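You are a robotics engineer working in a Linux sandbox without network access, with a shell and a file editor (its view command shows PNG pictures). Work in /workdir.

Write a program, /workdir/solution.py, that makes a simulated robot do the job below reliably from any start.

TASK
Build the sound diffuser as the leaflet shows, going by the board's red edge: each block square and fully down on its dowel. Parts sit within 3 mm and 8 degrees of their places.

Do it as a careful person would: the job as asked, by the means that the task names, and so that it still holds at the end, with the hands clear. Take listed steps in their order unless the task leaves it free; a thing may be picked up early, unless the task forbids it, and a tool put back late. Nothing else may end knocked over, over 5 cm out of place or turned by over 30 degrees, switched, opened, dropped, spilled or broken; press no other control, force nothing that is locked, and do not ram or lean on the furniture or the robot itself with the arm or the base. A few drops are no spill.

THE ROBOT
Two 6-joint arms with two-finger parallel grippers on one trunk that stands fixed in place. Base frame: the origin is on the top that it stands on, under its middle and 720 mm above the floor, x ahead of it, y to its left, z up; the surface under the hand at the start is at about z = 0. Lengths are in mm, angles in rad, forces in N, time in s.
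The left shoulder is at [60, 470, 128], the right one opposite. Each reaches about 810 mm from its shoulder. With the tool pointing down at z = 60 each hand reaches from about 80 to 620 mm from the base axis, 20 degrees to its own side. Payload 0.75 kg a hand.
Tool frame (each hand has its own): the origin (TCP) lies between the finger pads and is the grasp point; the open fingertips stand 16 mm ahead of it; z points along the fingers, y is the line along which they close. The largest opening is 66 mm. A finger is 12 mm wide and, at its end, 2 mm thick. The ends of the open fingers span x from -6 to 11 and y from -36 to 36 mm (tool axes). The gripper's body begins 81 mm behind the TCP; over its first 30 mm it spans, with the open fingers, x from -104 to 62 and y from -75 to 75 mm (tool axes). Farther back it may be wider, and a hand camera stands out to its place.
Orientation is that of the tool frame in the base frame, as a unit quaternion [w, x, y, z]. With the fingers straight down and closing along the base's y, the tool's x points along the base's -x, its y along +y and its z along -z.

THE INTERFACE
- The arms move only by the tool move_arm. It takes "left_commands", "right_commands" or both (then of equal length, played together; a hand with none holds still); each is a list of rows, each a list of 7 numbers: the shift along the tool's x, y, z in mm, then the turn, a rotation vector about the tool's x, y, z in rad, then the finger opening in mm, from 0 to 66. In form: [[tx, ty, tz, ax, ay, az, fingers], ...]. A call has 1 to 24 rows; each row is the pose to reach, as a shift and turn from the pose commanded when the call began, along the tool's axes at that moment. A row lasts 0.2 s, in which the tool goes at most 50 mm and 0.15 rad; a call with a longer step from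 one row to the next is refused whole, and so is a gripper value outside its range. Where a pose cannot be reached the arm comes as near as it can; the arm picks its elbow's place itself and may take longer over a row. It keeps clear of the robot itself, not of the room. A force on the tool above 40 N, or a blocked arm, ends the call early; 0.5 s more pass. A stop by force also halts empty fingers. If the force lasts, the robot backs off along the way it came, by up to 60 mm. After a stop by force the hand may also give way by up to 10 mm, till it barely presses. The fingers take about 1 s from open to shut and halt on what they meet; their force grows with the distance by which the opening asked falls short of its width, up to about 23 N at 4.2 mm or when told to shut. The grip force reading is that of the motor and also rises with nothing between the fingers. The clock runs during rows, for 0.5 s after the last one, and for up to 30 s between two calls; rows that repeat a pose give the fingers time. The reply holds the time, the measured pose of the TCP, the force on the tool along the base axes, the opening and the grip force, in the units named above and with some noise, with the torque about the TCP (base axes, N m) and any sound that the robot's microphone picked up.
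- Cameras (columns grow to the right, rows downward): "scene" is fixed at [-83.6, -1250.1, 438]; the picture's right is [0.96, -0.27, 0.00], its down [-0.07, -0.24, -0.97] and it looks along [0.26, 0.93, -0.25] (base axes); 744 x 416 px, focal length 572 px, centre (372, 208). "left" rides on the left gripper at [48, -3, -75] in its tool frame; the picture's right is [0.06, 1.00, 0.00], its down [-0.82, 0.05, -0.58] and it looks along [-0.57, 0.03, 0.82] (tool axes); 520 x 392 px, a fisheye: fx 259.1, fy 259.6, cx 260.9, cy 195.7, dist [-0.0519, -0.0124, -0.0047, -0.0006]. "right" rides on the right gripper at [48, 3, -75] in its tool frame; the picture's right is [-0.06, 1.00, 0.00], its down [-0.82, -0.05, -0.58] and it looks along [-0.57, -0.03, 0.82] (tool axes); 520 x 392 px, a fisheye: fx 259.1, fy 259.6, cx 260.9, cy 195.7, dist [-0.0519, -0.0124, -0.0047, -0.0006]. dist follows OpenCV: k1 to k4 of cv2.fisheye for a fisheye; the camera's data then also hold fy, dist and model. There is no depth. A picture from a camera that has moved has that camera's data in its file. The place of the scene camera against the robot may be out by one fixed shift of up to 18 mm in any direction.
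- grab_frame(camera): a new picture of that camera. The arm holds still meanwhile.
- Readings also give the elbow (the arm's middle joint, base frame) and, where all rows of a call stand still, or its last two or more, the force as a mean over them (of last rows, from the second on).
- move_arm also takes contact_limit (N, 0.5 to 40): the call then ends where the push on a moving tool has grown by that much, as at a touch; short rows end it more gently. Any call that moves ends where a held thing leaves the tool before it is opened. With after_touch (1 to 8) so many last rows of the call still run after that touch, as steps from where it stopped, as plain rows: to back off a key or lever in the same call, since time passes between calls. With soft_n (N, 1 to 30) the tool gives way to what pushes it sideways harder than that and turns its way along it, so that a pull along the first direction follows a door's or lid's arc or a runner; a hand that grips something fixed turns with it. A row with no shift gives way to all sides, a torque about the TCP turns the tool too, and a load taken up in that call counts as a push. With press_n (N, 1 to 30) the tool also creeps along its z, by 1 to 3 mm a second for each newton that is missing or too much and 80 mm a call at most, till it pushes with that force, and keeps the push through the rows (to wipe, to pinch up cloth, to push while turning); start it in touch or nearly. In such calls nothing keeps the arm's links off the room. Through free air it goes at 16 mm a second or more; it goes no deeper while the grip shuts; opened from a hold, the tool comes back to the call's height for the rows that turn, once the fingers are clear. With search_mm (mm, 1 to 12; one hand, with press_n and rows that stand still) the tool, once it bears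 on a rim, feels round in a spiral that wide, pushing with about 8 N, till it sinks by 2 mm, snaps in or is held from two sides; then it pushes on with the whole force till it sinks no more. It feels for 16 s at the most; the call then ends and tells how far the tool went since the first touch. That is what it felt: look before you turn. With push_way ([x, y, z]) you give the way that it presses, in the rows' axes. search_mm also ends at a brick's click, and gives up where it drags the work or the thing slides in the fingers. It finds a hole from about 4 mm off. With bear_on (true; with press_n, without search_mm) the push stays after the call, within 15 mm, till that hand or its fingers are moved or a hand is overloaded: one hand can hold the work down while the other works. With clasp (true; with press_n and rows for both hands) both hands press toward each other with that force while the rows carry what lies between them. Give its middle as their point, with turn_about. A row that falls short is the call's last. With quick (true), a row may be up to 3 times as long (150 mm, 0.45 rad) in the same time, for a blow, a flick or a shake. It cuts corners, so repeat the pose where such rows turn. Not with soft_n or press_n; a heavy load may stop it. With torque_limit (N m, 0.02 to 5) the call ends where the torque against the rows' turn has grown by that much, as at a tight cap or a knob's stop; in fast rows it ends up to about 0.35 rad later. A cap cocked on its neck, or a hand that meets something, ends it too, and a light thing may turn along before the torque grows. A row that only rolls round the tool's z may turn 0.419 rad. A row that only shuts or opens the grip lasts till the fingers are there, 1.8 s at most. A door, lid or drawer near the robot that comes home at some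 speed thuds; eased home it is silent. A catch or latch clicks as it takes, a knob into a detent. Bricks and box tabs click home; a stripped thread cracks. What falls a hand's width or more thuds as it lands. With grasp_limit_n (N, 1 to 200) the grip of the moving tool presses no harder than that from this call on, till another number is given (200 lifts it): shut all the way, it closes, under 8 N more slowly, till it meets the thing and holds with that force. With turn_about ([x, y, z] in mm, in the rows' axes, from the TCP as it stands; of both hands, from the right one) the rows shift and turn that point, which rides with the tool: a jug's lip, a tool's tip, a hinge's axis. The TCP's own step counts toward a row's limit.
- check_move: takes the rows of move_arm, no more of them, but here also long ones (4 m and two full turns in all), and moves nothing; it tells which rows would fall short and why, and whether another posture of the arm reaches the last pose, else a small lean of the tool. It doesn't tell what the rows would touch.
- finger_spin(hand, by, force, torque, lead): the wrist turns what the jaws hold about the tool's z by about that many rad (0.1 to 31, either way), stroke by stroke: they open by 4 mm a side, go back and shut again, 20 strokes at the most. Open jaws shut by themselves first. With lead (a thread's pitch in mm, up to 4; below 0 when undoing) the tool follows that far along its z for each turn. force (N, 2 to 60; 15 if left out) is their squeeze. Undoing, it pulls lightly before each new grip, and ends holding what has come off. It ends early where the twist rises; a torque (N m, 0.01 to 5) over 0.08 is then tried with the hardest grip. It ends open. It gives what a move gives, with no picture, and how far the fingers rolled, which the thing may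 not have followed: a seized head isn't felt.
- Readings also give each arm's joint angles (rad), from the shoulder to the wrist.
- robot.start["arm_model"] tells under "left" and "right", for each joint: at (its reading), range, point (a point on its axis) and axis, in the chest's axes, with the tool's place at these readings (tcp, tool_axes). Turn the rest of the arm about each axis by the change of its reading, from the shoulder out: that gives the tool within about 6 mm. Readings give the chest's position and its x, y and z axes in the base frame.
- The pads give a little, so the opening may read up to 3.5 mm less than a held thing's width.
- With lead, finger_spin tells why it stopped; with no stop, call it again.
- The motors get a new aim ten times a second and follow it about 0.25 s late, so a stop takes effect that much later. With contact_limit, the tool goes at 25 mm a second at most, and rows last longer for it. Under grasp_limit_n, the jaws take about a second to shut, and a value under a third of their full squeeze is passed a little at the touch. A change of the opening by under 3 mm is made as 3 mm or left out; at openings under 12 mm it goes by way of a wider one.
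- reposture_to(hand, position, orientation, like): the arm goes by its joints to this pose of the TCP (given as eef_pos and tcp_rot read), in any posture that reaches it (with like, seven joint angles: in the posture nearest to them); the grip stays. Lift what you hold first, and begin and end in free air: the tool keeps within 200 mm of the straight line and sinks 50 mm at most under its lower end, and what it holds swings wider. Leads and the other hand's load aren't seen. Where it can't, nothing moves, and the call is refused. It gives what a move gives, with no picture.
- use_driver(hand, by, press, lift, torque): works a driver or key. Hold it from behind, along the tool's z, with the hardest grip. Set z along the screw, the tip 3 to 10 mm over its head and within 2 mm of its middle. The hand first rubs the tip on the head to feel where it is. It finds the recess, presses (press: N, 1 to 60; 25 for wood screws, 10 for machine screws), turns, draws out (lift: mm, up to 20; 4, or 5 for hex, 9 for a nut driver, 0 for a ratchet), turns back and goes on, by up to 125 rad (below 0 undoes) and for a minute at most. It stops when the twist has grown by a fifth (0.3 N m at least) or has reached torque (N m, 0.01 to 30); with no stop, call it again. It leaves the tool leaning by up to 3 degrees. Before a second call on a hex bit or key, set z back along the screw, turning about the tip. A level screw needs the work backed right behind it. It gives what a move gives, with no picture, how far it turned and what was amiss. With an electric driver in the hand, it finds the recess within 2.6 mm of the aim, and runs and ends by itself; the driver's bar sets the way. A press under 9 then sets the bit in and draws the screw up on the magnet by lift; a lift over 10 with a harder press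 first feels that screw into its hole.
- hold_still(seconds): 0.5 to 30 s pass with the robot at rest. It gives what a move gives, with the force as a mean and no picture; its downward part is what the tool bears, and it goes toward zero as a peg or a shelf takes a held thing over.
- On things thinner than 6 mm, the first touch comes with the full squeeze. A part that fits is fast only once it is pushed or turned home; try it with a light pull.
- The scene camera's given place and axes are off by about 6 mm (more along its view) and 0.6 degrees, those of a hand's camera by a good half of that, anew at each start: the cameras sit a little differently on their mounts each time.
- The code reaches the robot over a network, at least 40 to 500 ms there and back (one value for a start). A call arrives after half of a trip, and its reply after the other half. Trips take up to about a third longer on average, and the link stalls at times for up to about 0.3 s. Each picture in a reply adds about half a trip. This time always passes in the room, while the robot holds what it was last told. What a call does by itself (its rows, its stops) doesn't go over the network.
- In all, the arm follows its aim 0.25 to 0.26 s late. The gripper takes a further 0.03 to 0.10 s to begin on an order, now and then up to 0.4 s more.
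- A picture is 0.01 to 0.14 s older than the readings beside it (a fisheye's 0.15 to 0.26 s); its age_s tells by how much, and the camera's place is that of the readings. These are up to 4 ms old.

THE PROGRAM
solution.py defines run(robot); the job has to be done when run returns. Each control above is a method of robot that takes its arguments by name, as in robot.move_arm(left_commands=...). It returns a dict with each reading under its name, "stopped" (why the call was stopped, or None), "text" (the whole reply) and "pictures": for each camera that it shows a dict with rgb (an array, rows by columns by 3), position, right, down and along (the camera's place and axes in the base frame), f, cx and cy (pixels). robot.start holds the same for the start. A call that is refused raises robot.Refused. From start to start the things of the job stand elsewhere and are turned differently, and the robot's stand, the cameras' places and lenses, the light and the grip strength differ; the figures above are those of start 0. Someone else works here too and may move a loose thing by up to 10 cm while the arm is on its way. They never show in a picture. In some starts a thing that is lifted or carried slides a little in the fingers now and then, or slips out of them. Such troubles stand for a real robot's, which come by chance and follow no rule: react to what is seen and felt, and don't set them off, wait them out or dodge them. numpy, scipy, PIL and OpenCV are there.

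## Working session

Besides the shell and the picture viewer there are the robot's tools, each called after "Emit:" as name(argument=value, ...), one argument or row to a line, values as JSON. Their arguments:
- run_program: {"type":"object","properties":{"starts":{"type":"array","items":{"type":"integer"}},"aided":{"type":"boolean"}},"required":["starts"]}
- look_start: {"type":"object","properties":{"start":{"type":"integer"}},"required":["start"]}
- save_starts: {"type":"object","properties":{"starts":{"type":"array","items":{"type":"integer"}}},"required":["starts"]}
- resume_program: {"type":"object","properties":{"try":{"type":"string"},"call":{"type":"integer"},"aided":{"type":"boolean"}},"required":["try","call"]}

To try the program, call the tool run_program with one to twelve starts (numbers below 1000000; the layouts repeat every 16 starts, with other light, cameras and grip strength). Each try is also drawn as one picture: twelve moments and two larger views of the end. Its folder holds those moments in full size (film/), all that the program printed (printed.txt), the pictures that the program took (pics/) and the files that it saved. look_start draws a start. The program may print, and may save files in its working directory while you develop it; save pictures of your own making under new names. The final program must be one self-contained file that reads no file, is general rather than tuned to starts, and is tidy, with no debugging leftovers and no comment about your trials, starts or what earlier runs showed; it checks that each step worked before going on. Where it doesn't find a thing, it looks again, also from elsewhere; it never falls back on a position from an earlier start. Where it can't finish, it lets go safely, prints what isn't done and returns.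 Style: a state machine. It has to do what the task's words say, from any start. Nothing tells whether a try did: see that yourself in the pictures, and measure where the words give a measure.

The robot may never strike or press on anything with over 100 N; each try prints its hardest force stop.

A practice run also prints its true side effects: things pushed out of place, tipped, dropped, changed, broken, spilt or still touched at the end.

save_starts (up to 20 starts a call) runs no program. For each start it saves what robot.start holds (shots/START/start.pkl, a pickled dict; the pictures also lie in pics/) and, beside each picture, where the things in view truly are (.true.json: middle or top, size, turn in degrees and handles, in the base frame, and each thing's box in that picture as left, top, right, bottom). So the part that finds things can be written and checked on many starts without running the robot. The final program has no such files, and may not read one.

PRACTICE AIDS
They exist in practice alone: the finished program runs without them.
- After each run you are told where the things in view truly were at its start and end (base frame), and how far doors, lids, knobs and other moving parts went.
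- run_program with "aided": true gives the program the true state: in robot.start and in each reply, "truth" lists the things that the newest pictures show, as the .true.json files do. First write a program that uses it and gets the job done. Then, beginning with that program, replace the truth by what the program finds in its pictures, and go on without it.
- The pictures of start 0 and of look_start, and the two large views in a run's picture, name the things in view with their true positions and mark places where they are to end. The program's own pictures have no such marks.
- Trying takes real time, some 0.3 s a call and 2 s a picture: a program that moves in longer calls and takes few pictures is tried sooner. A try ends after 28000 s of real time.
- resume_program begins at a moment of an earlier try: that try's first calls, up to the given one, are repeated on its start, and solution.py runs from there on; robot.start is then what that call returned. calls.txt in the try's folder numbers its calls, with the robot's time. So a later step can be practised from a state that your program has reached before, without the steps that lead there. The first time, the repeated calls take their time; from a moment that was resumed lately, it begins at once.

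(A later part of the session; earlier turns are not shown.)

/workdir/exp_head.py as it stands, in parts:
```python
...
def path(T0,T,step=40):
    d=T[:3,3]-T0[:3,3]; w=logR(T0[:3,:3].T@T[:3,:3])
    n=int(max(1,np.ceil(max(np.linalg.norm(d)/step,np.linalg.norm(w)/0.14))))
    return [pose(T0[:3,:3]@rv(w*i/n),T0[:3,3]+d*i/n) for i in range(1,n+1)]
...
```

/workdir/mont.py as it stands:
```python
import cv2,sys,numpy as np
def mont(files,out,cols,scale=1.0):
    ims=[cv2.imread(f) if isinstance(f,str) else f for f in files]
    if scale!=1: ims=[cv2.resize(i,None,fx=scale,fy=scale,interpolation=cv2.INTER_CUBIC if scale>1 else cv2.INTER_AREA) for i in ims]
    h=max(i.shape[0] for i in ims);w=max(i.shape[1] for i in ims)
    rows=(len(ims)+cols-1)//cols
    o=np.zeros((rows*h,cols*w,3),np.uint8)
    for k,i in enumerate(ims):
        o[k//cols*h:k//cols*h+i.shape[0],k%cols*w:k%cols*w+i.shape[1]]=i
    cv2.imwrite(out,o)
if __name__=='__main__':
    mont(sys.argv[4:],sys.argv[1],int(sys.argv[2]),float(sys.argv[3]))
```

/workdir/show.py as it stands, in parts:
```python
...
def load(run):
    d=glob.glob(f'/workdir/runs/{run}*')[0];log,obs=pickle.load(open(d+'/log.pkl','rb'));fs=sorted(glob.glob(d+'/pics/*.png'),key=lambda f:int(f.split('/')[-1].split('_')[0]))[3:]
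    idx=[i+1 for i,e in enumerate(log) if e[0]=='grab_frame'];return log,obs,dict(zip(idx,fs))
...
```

View /workdir/v/a.png

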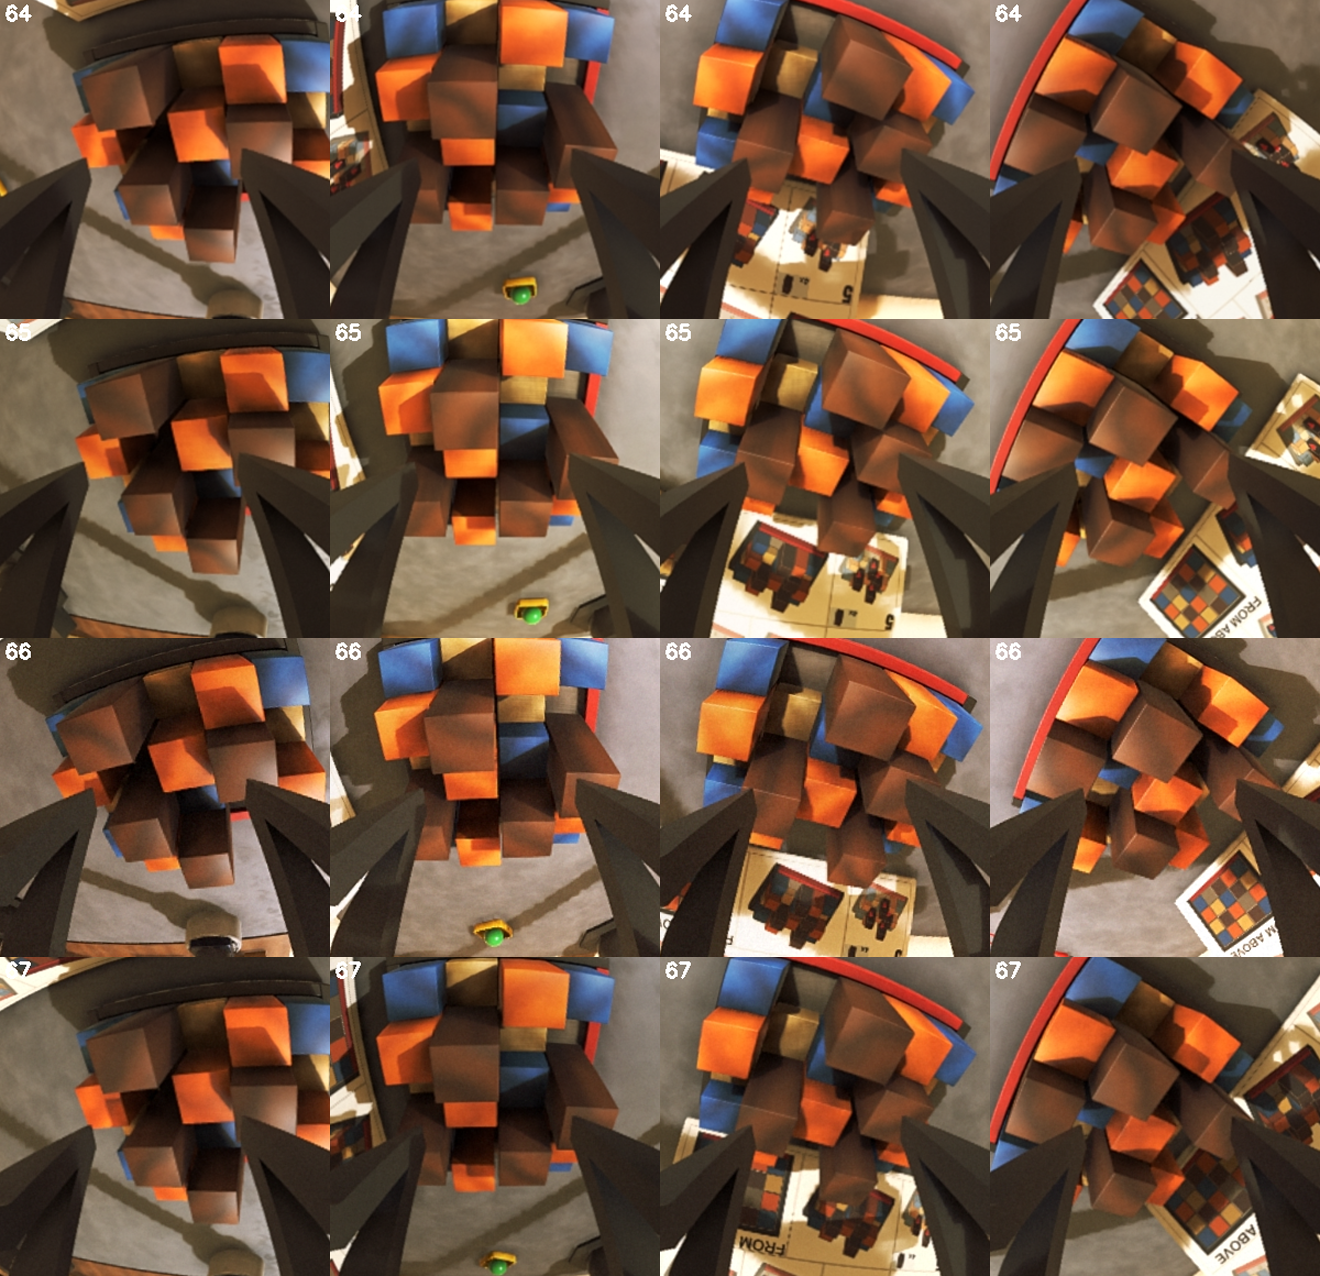

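View /workdir/v/b.png

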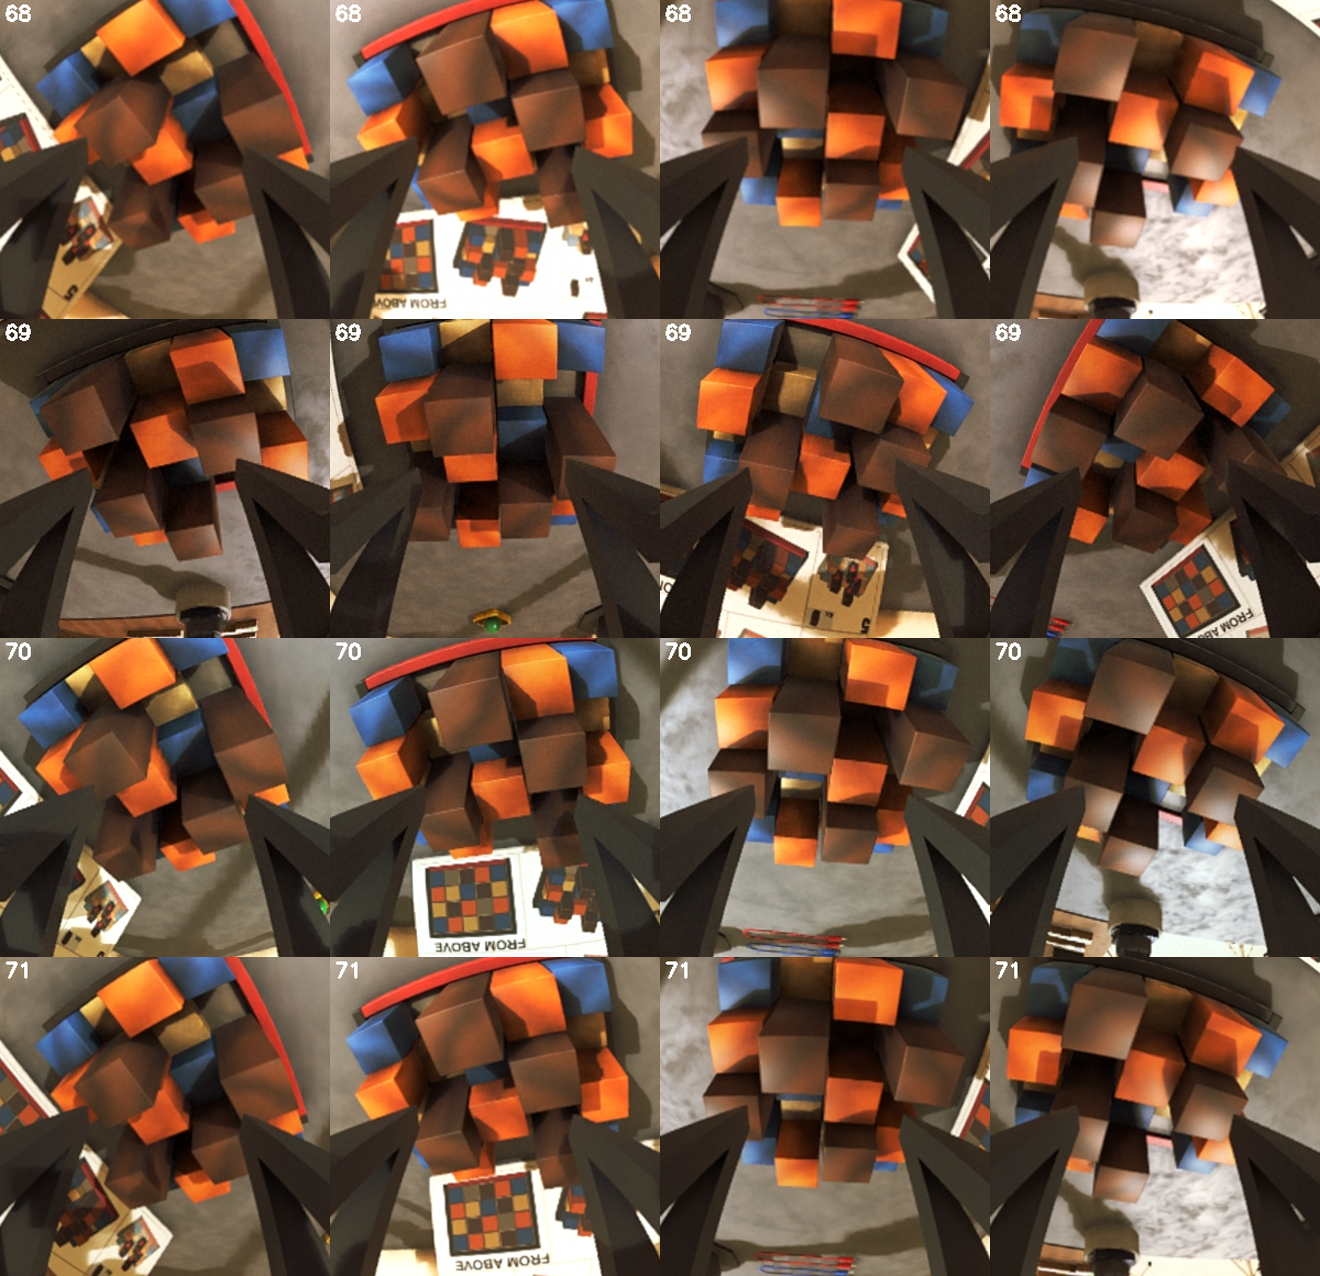

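View /workdir/v/c.png

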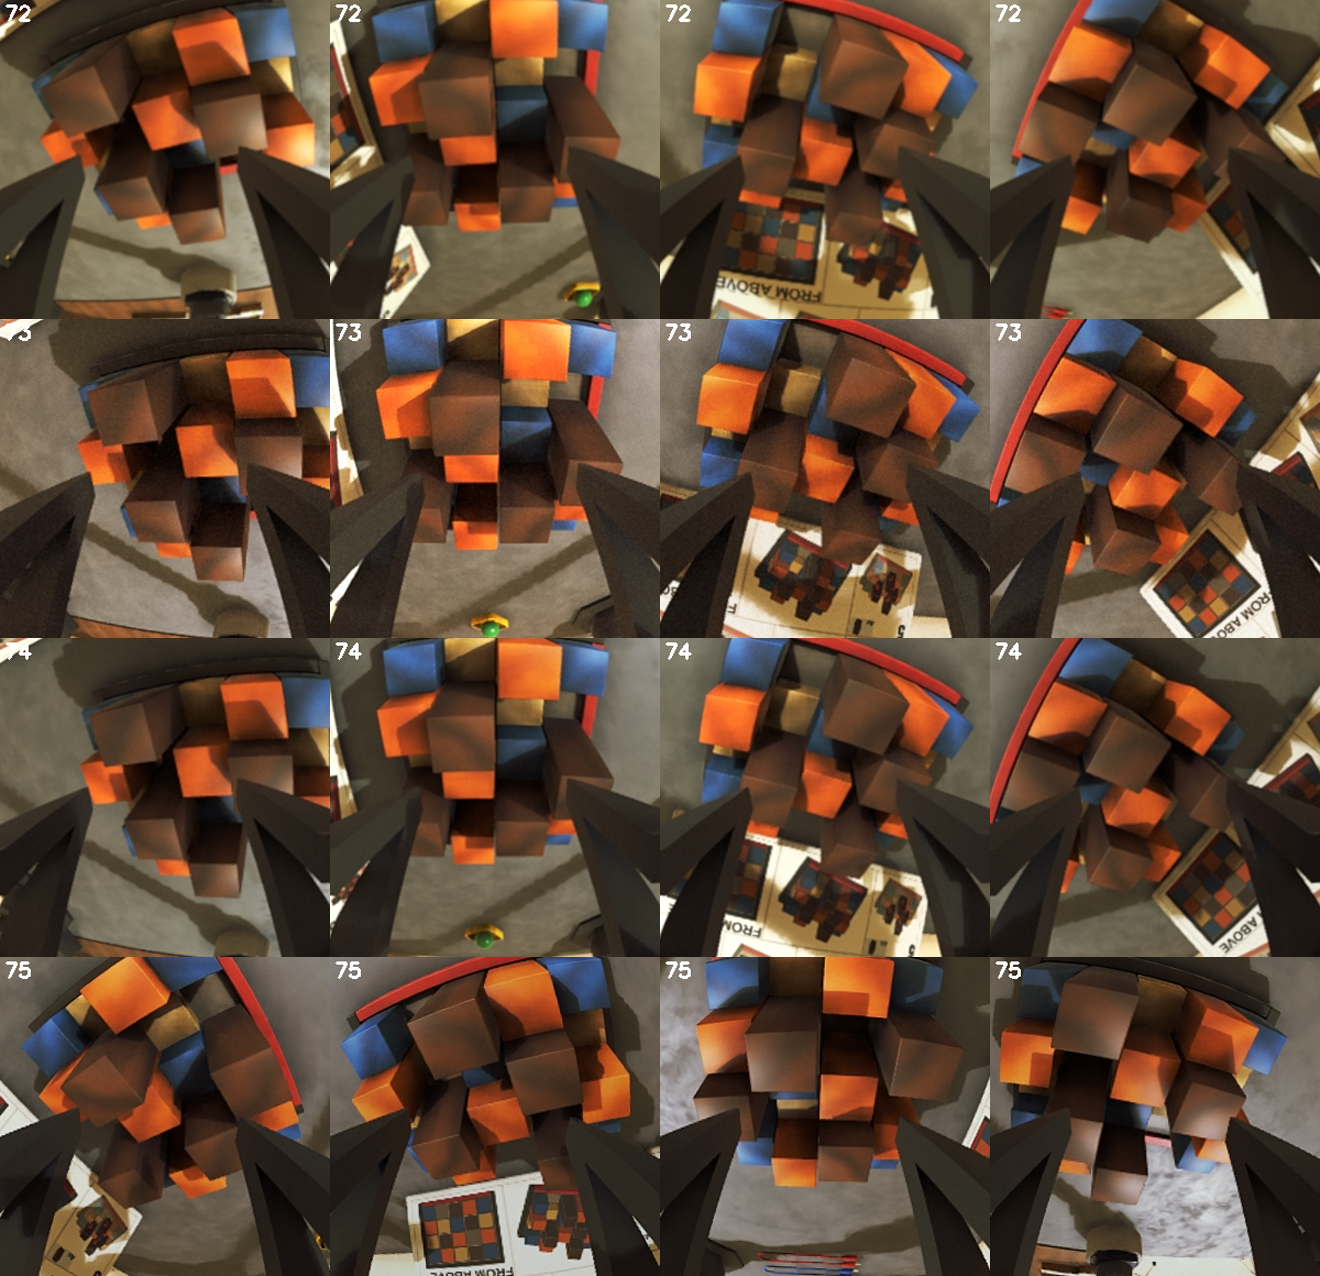

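```bash
cd /workdir && cat runs/028_start66/pics/$(ls runs/028_start66/pics | grep json | tail -1) | head -c 600; echo; cat > seq.py <<'E'
import glob,sys,json,numpy as np
# where the tool was at each picture (from the camera's given place)
for r in sys.argv[1:]:
    out=[];last=None
    for f in sorted(glob.glob(f'runs/{r}/pics/*.json'))[32:]:
        j=json.load(open(f));p=np.array(j['position']);a=np.array(j['along'])
        t=p+a*89;n=f.split('/')[-1][:5]
        if last is not None and np.hypot(*(t-last)[:2])<22 and out[-1][0][-1]==n[-1]: out[-1][2].append(int(t[2]))
        else: out.append([n,t[:2].round().astype(int).tolist(),[int(t[2])]])
        last=t
    print(r,' | '.join('%s %d,%d z%s'%(n,*xy,'/'.join(map(str,z))) for n,xy,z in out))
E
python seq.py 028_start66 028_start70 028_start71
```

```text
{"position": [282.2, 41.7, 259.6], "right": [0.8592, 0.4829, 0.1688], "down": [0.2137, -0.6388, 0.7391], "along": [0.4647, -0.599, -0.6521], "f": 259.1, "cx": 260.9, "cy": 195.7, "fy": 259.6, "dist": [-0.0519, -0.0124, -0.0047, -0.0006], "model": "fisheye", "age_s": 0.2}
028_start66 081_r 349,-448 z100/61/60 | 092_r 375,-133 z69/89 | 104_l 117,170 z99 | 106_l 74,148 z215 | 108_l 83,208 z218 | 111_l 136,214 z217 | 113_l 162,164 z213 | 117_l 124,253 z104/60/54 | 127_l 328,28 z70/90 | 140_r 88,-230 z97/59/54 | 151_r 416,-53 z72/89 | 162_l 267,247 z101/61/59 | 174_l 323,-92 z91/62/67/87 | 195_r 175,-198 z113/76/70 | 205_r 418,-132 z102/77/106 | 226_r 328,-222 z120/79/74 | 237_r 296,-135 z99/76/107 | 249_r 428,-412 z115/76/71 | 260_r 332,-48 z98/73/102 | 274_l 118,-8 z116/77/69 | 284_l 289,31 z102/77/80/101 | 305_l 354,188 z117/77/70 | 315_l 408,28 z88/79/105 | 337_r 317,-301 z141/102/98 | 348_r 334,-132 z153/121/103/134 | 369_l 468,116 z143/103/93 | 380_l 284,-12 z153/122/103/134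 | 400_l 376,264 z145/104/95 | 410_l 366,28 z153/123/108/110/136 | 444_l 611,328 z152/112/100 | 455_l 366,-50 z164/127/109/138 | 471_l 347,113 z140/103/96 | 481_l 153,0 z91 | 489_r 164,4 z136/98/86 | 498_r 413,-91 z172/140/114/96/122 | 524_r 394,-260 z169/128/120 | 533_r 296,-49 z199/170/144/128/156 | 564_r 508,-366 z179/137/128 | 575_r 371,-87 z210/177/151/135/161 | 601_r 497,-200 z160/122/114 | 611_r 413,-9 z195/162/139/117/149 | 637_l 448,224 z173/135/128 | 648_l 328,-5 z234/203/178/153/137/139/169 | 688_r 398,-62 z192 | 690_r 352,-99 z196 | 692_r 310,-69 z195 | 694_r 324,-12 z201
028_start70 083_l 183,300 z101/59/55 | 094_l 331,177 z68/91 | 105_l 251,281 z100/60/54 | 115_l 410,99 z69/88 | 126_r 278,-94 z104/63/56 | 136_r 368,26 z71/92 | 146_r 268,-158 z103/64/58 | 156_r 326,63 z90/64/89 | 176_l 208,52 z114/73/67 | 186_l 330,99 z102/77/108 | 199_l 118,199 z112/74 | 203_l 77,175 z216 | 205_l 84,231 z213 | 207_l 135,243 z212 | 210_l 163,192 z208 | 212_l 194,137 z114/74/68 | 223_l 289,183 z100/78/110 | 237_l 332,358 z116/77/72 | 247_l 409,179 z84/104 | 258_r 314,-275 z116/77/73 | 268_r 290,20 z110/77/106 | 282_l 197,-99 z115/73/64 | 292_l 414,19 z104/78/105 | 306_l 392,437 z143/101/98 | 315_l 368,181 z150/119/101/131 | 334_l 445,259 z141/103/95 | 344_l 289,138 z152/119/103/133 | 363_l 521,421 z144/105/97 | 373_l 409,60 z152/120/100/129 | 394_l 350,262 z140/101/95 | 405_l 371,101 z178/146/119/103/134 | 430_r 369,-181 z141/103/95 | 440_r 329,25 z163/127/110/138 | 463_l 434,339 z174/136/128 | 472_l 369,56 z210/178/151/135/167 | 499_r 401,-111 z174/134/124 | 510_r 287,103 z204/169/146/124/151 | 535_r 464,-55 z170/131/117 | 546_r 151,-3 z119 | 554_l 155,-7 z162/123/113 | 563_l 410,139 z200/165/141/123/154 | 589_r 424,-299 z167/128/120 | 599_r 152,0 z119 | 608_l 151,-11 z163/123/117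 | 617_l 329,142 z228/195/169/145/128/159 | 650_l 325,58 z200 | 652_l 305,112 z200 | 654_l 344,148 z198 | 656_l 393,113 z197
028_start71 083_l 297,338 z99/61/55 | 093_l 329,122 z69/88 | 104_r 241,-221 z102/65/60 | 114_r 367,-25 z76/94 | 125_r 158,-172 z105 | 127_r 310,-108 z225 | 129_r 269,-147 z227 | 132_r 218,-124 z216 | 134_r 229,-68 z219 | 137_r 163,-175 z108/65/61 | 147_r 326,16 z96/66/98 | 161_l 146,275 z99/64/56 | 173_l 414,46 z70/90 | 185_r 380,-353 z121/82/75 | 195_r 286,-30 z109/85/113 | 210_l 221,171 z118/76/69 | 221_l 289,125 z101/74/103 | 235_l 157,-47 z120/78/65 | 244_l 412,126 z87/106 | 255_l 389,331 z119/78/72 | 266_l 329,42 z105/77/105 | 282_r 224,-146 z119/80/73 | 292_r 405,-30 z108/83/87/108 | 313_l 411,211 z142/102/94 | 323_l 371,124 z152/119/102/129 | 343_l 319,405 z142/102/96 | 354_l 287,82 z150/118/101/131 | 372_l 256,246 z138/101/92 | 383_l 367,42 z154/119/105/131 | 406_r 321,-195 z145/106/97 | 417_r 323,-27 z159/126/109/136 | 437_l 486,394 z138/100/91 | 447_l 411,7 z180/140/119/100/132 | 473_l 473,317 z171/128/119 | 483_l 332,85 z202/169/145/127/156 | 507_r 440,-245 z164/128/121 | 517_r 284,50 z237/206/181/155/139/167 | 546_r 512,-214 z188/147/136 | 556_r 367,12 z222/190/165/143/179 | 582_r 401,-145 z174/132/123 | 593_r 143,4 z123 | 601_l 147,-9 z166/128/116 | 610_l 411,84 z200/168/142/124/155 | 641_l 320,4 z204 | 643_l 303,60 z204 | 645_l 347,94 z201 | 647_l 393,57 z199
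```

```bash
cd /workdir && cat > seq2.py <<'E'
import glob,sys,json,numpy as np
for r in sys.argv[1:]:
    out=[];last=None
    for f in sorted(glob.glob(f'runs/{r}/pics/*.json'))[32:-4]:
        j=json.load(open(f));p=np.array(j['position']);a=np.array(j['along'])
        t=p+a*89;n=f.split('/')[-1][:5]
        if last is not None and np.hypot(*(t-last)[:2])<22 and out[-1][0][-1]==n[-1]: out[-1][2].append(int(t[2]))
        else: out.append([n,t[:2].round().astype(int).tolist(),[int(t[2])]])
        last=t
    high=[n for n,xy,z in out if len(z)==1 and z[0]>195]
    picks=[o for o in out if len(o[2])==3 and o[2][0]-o[2][1]>30 and o[2][2]<o[2][1]+5]
    sets=[o for o in out if len(o[2])>1 and o[2][-1]>o[2][-2]+12]
    bo=[(n,z) for n,xy,z in sets if any(b>a-14 for a,b in zip(z[:-2],z[1:-1]))]
    print(r,'picks',len(picks),'sets',len(sets),'relays',len([1 for n,xy,z in out if len(z)==1 and z[0]<=195]),'search pics',high,'retries',bo)
E
python seq2.py $(ls runs | grep 028_)
```

```text
028_start64 picks 19 sets 18 relays 1 search pics [] retries []
028_start65 picks 19 sets 18 relays 1 search pics [] retries []
028_start66 picks 19 sets 18 relays 2 search pics ['106_l', '108_l', '111_l', '113_l'] retries [('174_l', [91, 62, 67, 87]), ('284_l', [102, 77, 80, 101]), ('315_l', [88, 79, 105]), ('410_l', [153, 123, 108, 110, 136]), ('648_l', [234, 203, 178, 153, 137, 139, 169])]
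028_start67 picks 19 sets 18 relays 1 search pics [] retries []
028_start68 picks 19 sets 18 relays 1 search pics [] retries [('185_l', [102, 78, 81, 107])]
028_start69 picks 18 sets 18 relays 1 search pics ['195_l', '197_l', '200_l', '202_l'] retries []
028_start70 picks 20 sets 18 relays 2 search pics ['203_l', '205_l', '207_l', '210_l'] retries []
028_start71 picks 19 sets 18 relays 2 search pics ['127_r', '129_r', '132_r', '134_r'] retries [('292_r', [108, 83, 87, 108])]
028_start72 picks 19 sets 18 relays 1 search pics [] retries [('437_l', [161, 125, 112, 142])]
028_start73 picks 19 sets 18 relays 1 search pics [] retries [('448_r', [182, 149, 121, 108, 138])]
028_start74 picks 19 sets 18 relays 1 search pics [] retries [('114_r', [73, 67, 68, 91]), ('249_r', [107, 110, 141])]
028_start75 picks 19 sets 18 relays 1 search pics [] retries [('116_r', [70, 64, 87]), ('270_r', [100, 82, 83, 110]), ('498_l', [205, 173, 175, 148, 128, 160])]
```

```bash
cd /workdir && python seq.py 028_start69 | cut -c1-700; python - <<'E'
import glob,cv2
from mont import mont
def P(r,ns):
    o=[]
    for n in ns:
        im=cv2.imread(glob.glob(f'runs/028_start{r}/pics/{n:03d}_*.png')[0]);cv2.putText(im,f'{r}:{n}',(4,24),0,.9,(255,255,255),2);o.append(im)
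    return o
import os
def around(r,n):
    ns=sorted(int(os.path.basename(f)[:3]) for f in glob.glob(f'runs/028_start{r}/pics/*.png'));i=ns.index(n)
    return P(r,[ns[i-2],ns[i-1],ns[i+1],ns[i+4]])
mont(around(66,106)+around(69,195)+around(70,203)+around(71,127),'v/a.png',4,.6)
E
```

```text
028_start69 081_r 242,-243 z102/63/57 | 092_r 366,-124 z71/92 | 102_r 94,-132 z106/66/61 | 112_r 324,-85 z93/68/95 | 127_l 131,275 z99/61/55 | 137_l 328,24 z72/92 | 148_r 101,136 z108/67/59 | 159_r 407,-50 z74/93 | 169_r 172,-120 z123/80/74 | 179_r 325,-45 z107/82/110 | 192_r 326,-243 z118 | 195_l 470,117 z218 | 197_l 436,161 z219 | 200_l 466,207 z218 | 202_l 521,189 z218 | 204_l 342,204 z120/76/73 | 214_l 289,26 z105/81/111 | 228_r 218,-443 z116/76/72 | 239_r 285,-127 z106/83/114 | 253_r 325,-242 z118/77/70 | 264_r 408,-127 z108/80/112 | 278_l 167,-45 z120/81/71 | 287_l 407,25 z89/106 | 299_r 300,-335 z141/103/97 | 310_r 322,-126 z155/123/104/137 | 334_l 498,294 z143/104/96 | 345_l 286,-15 
```

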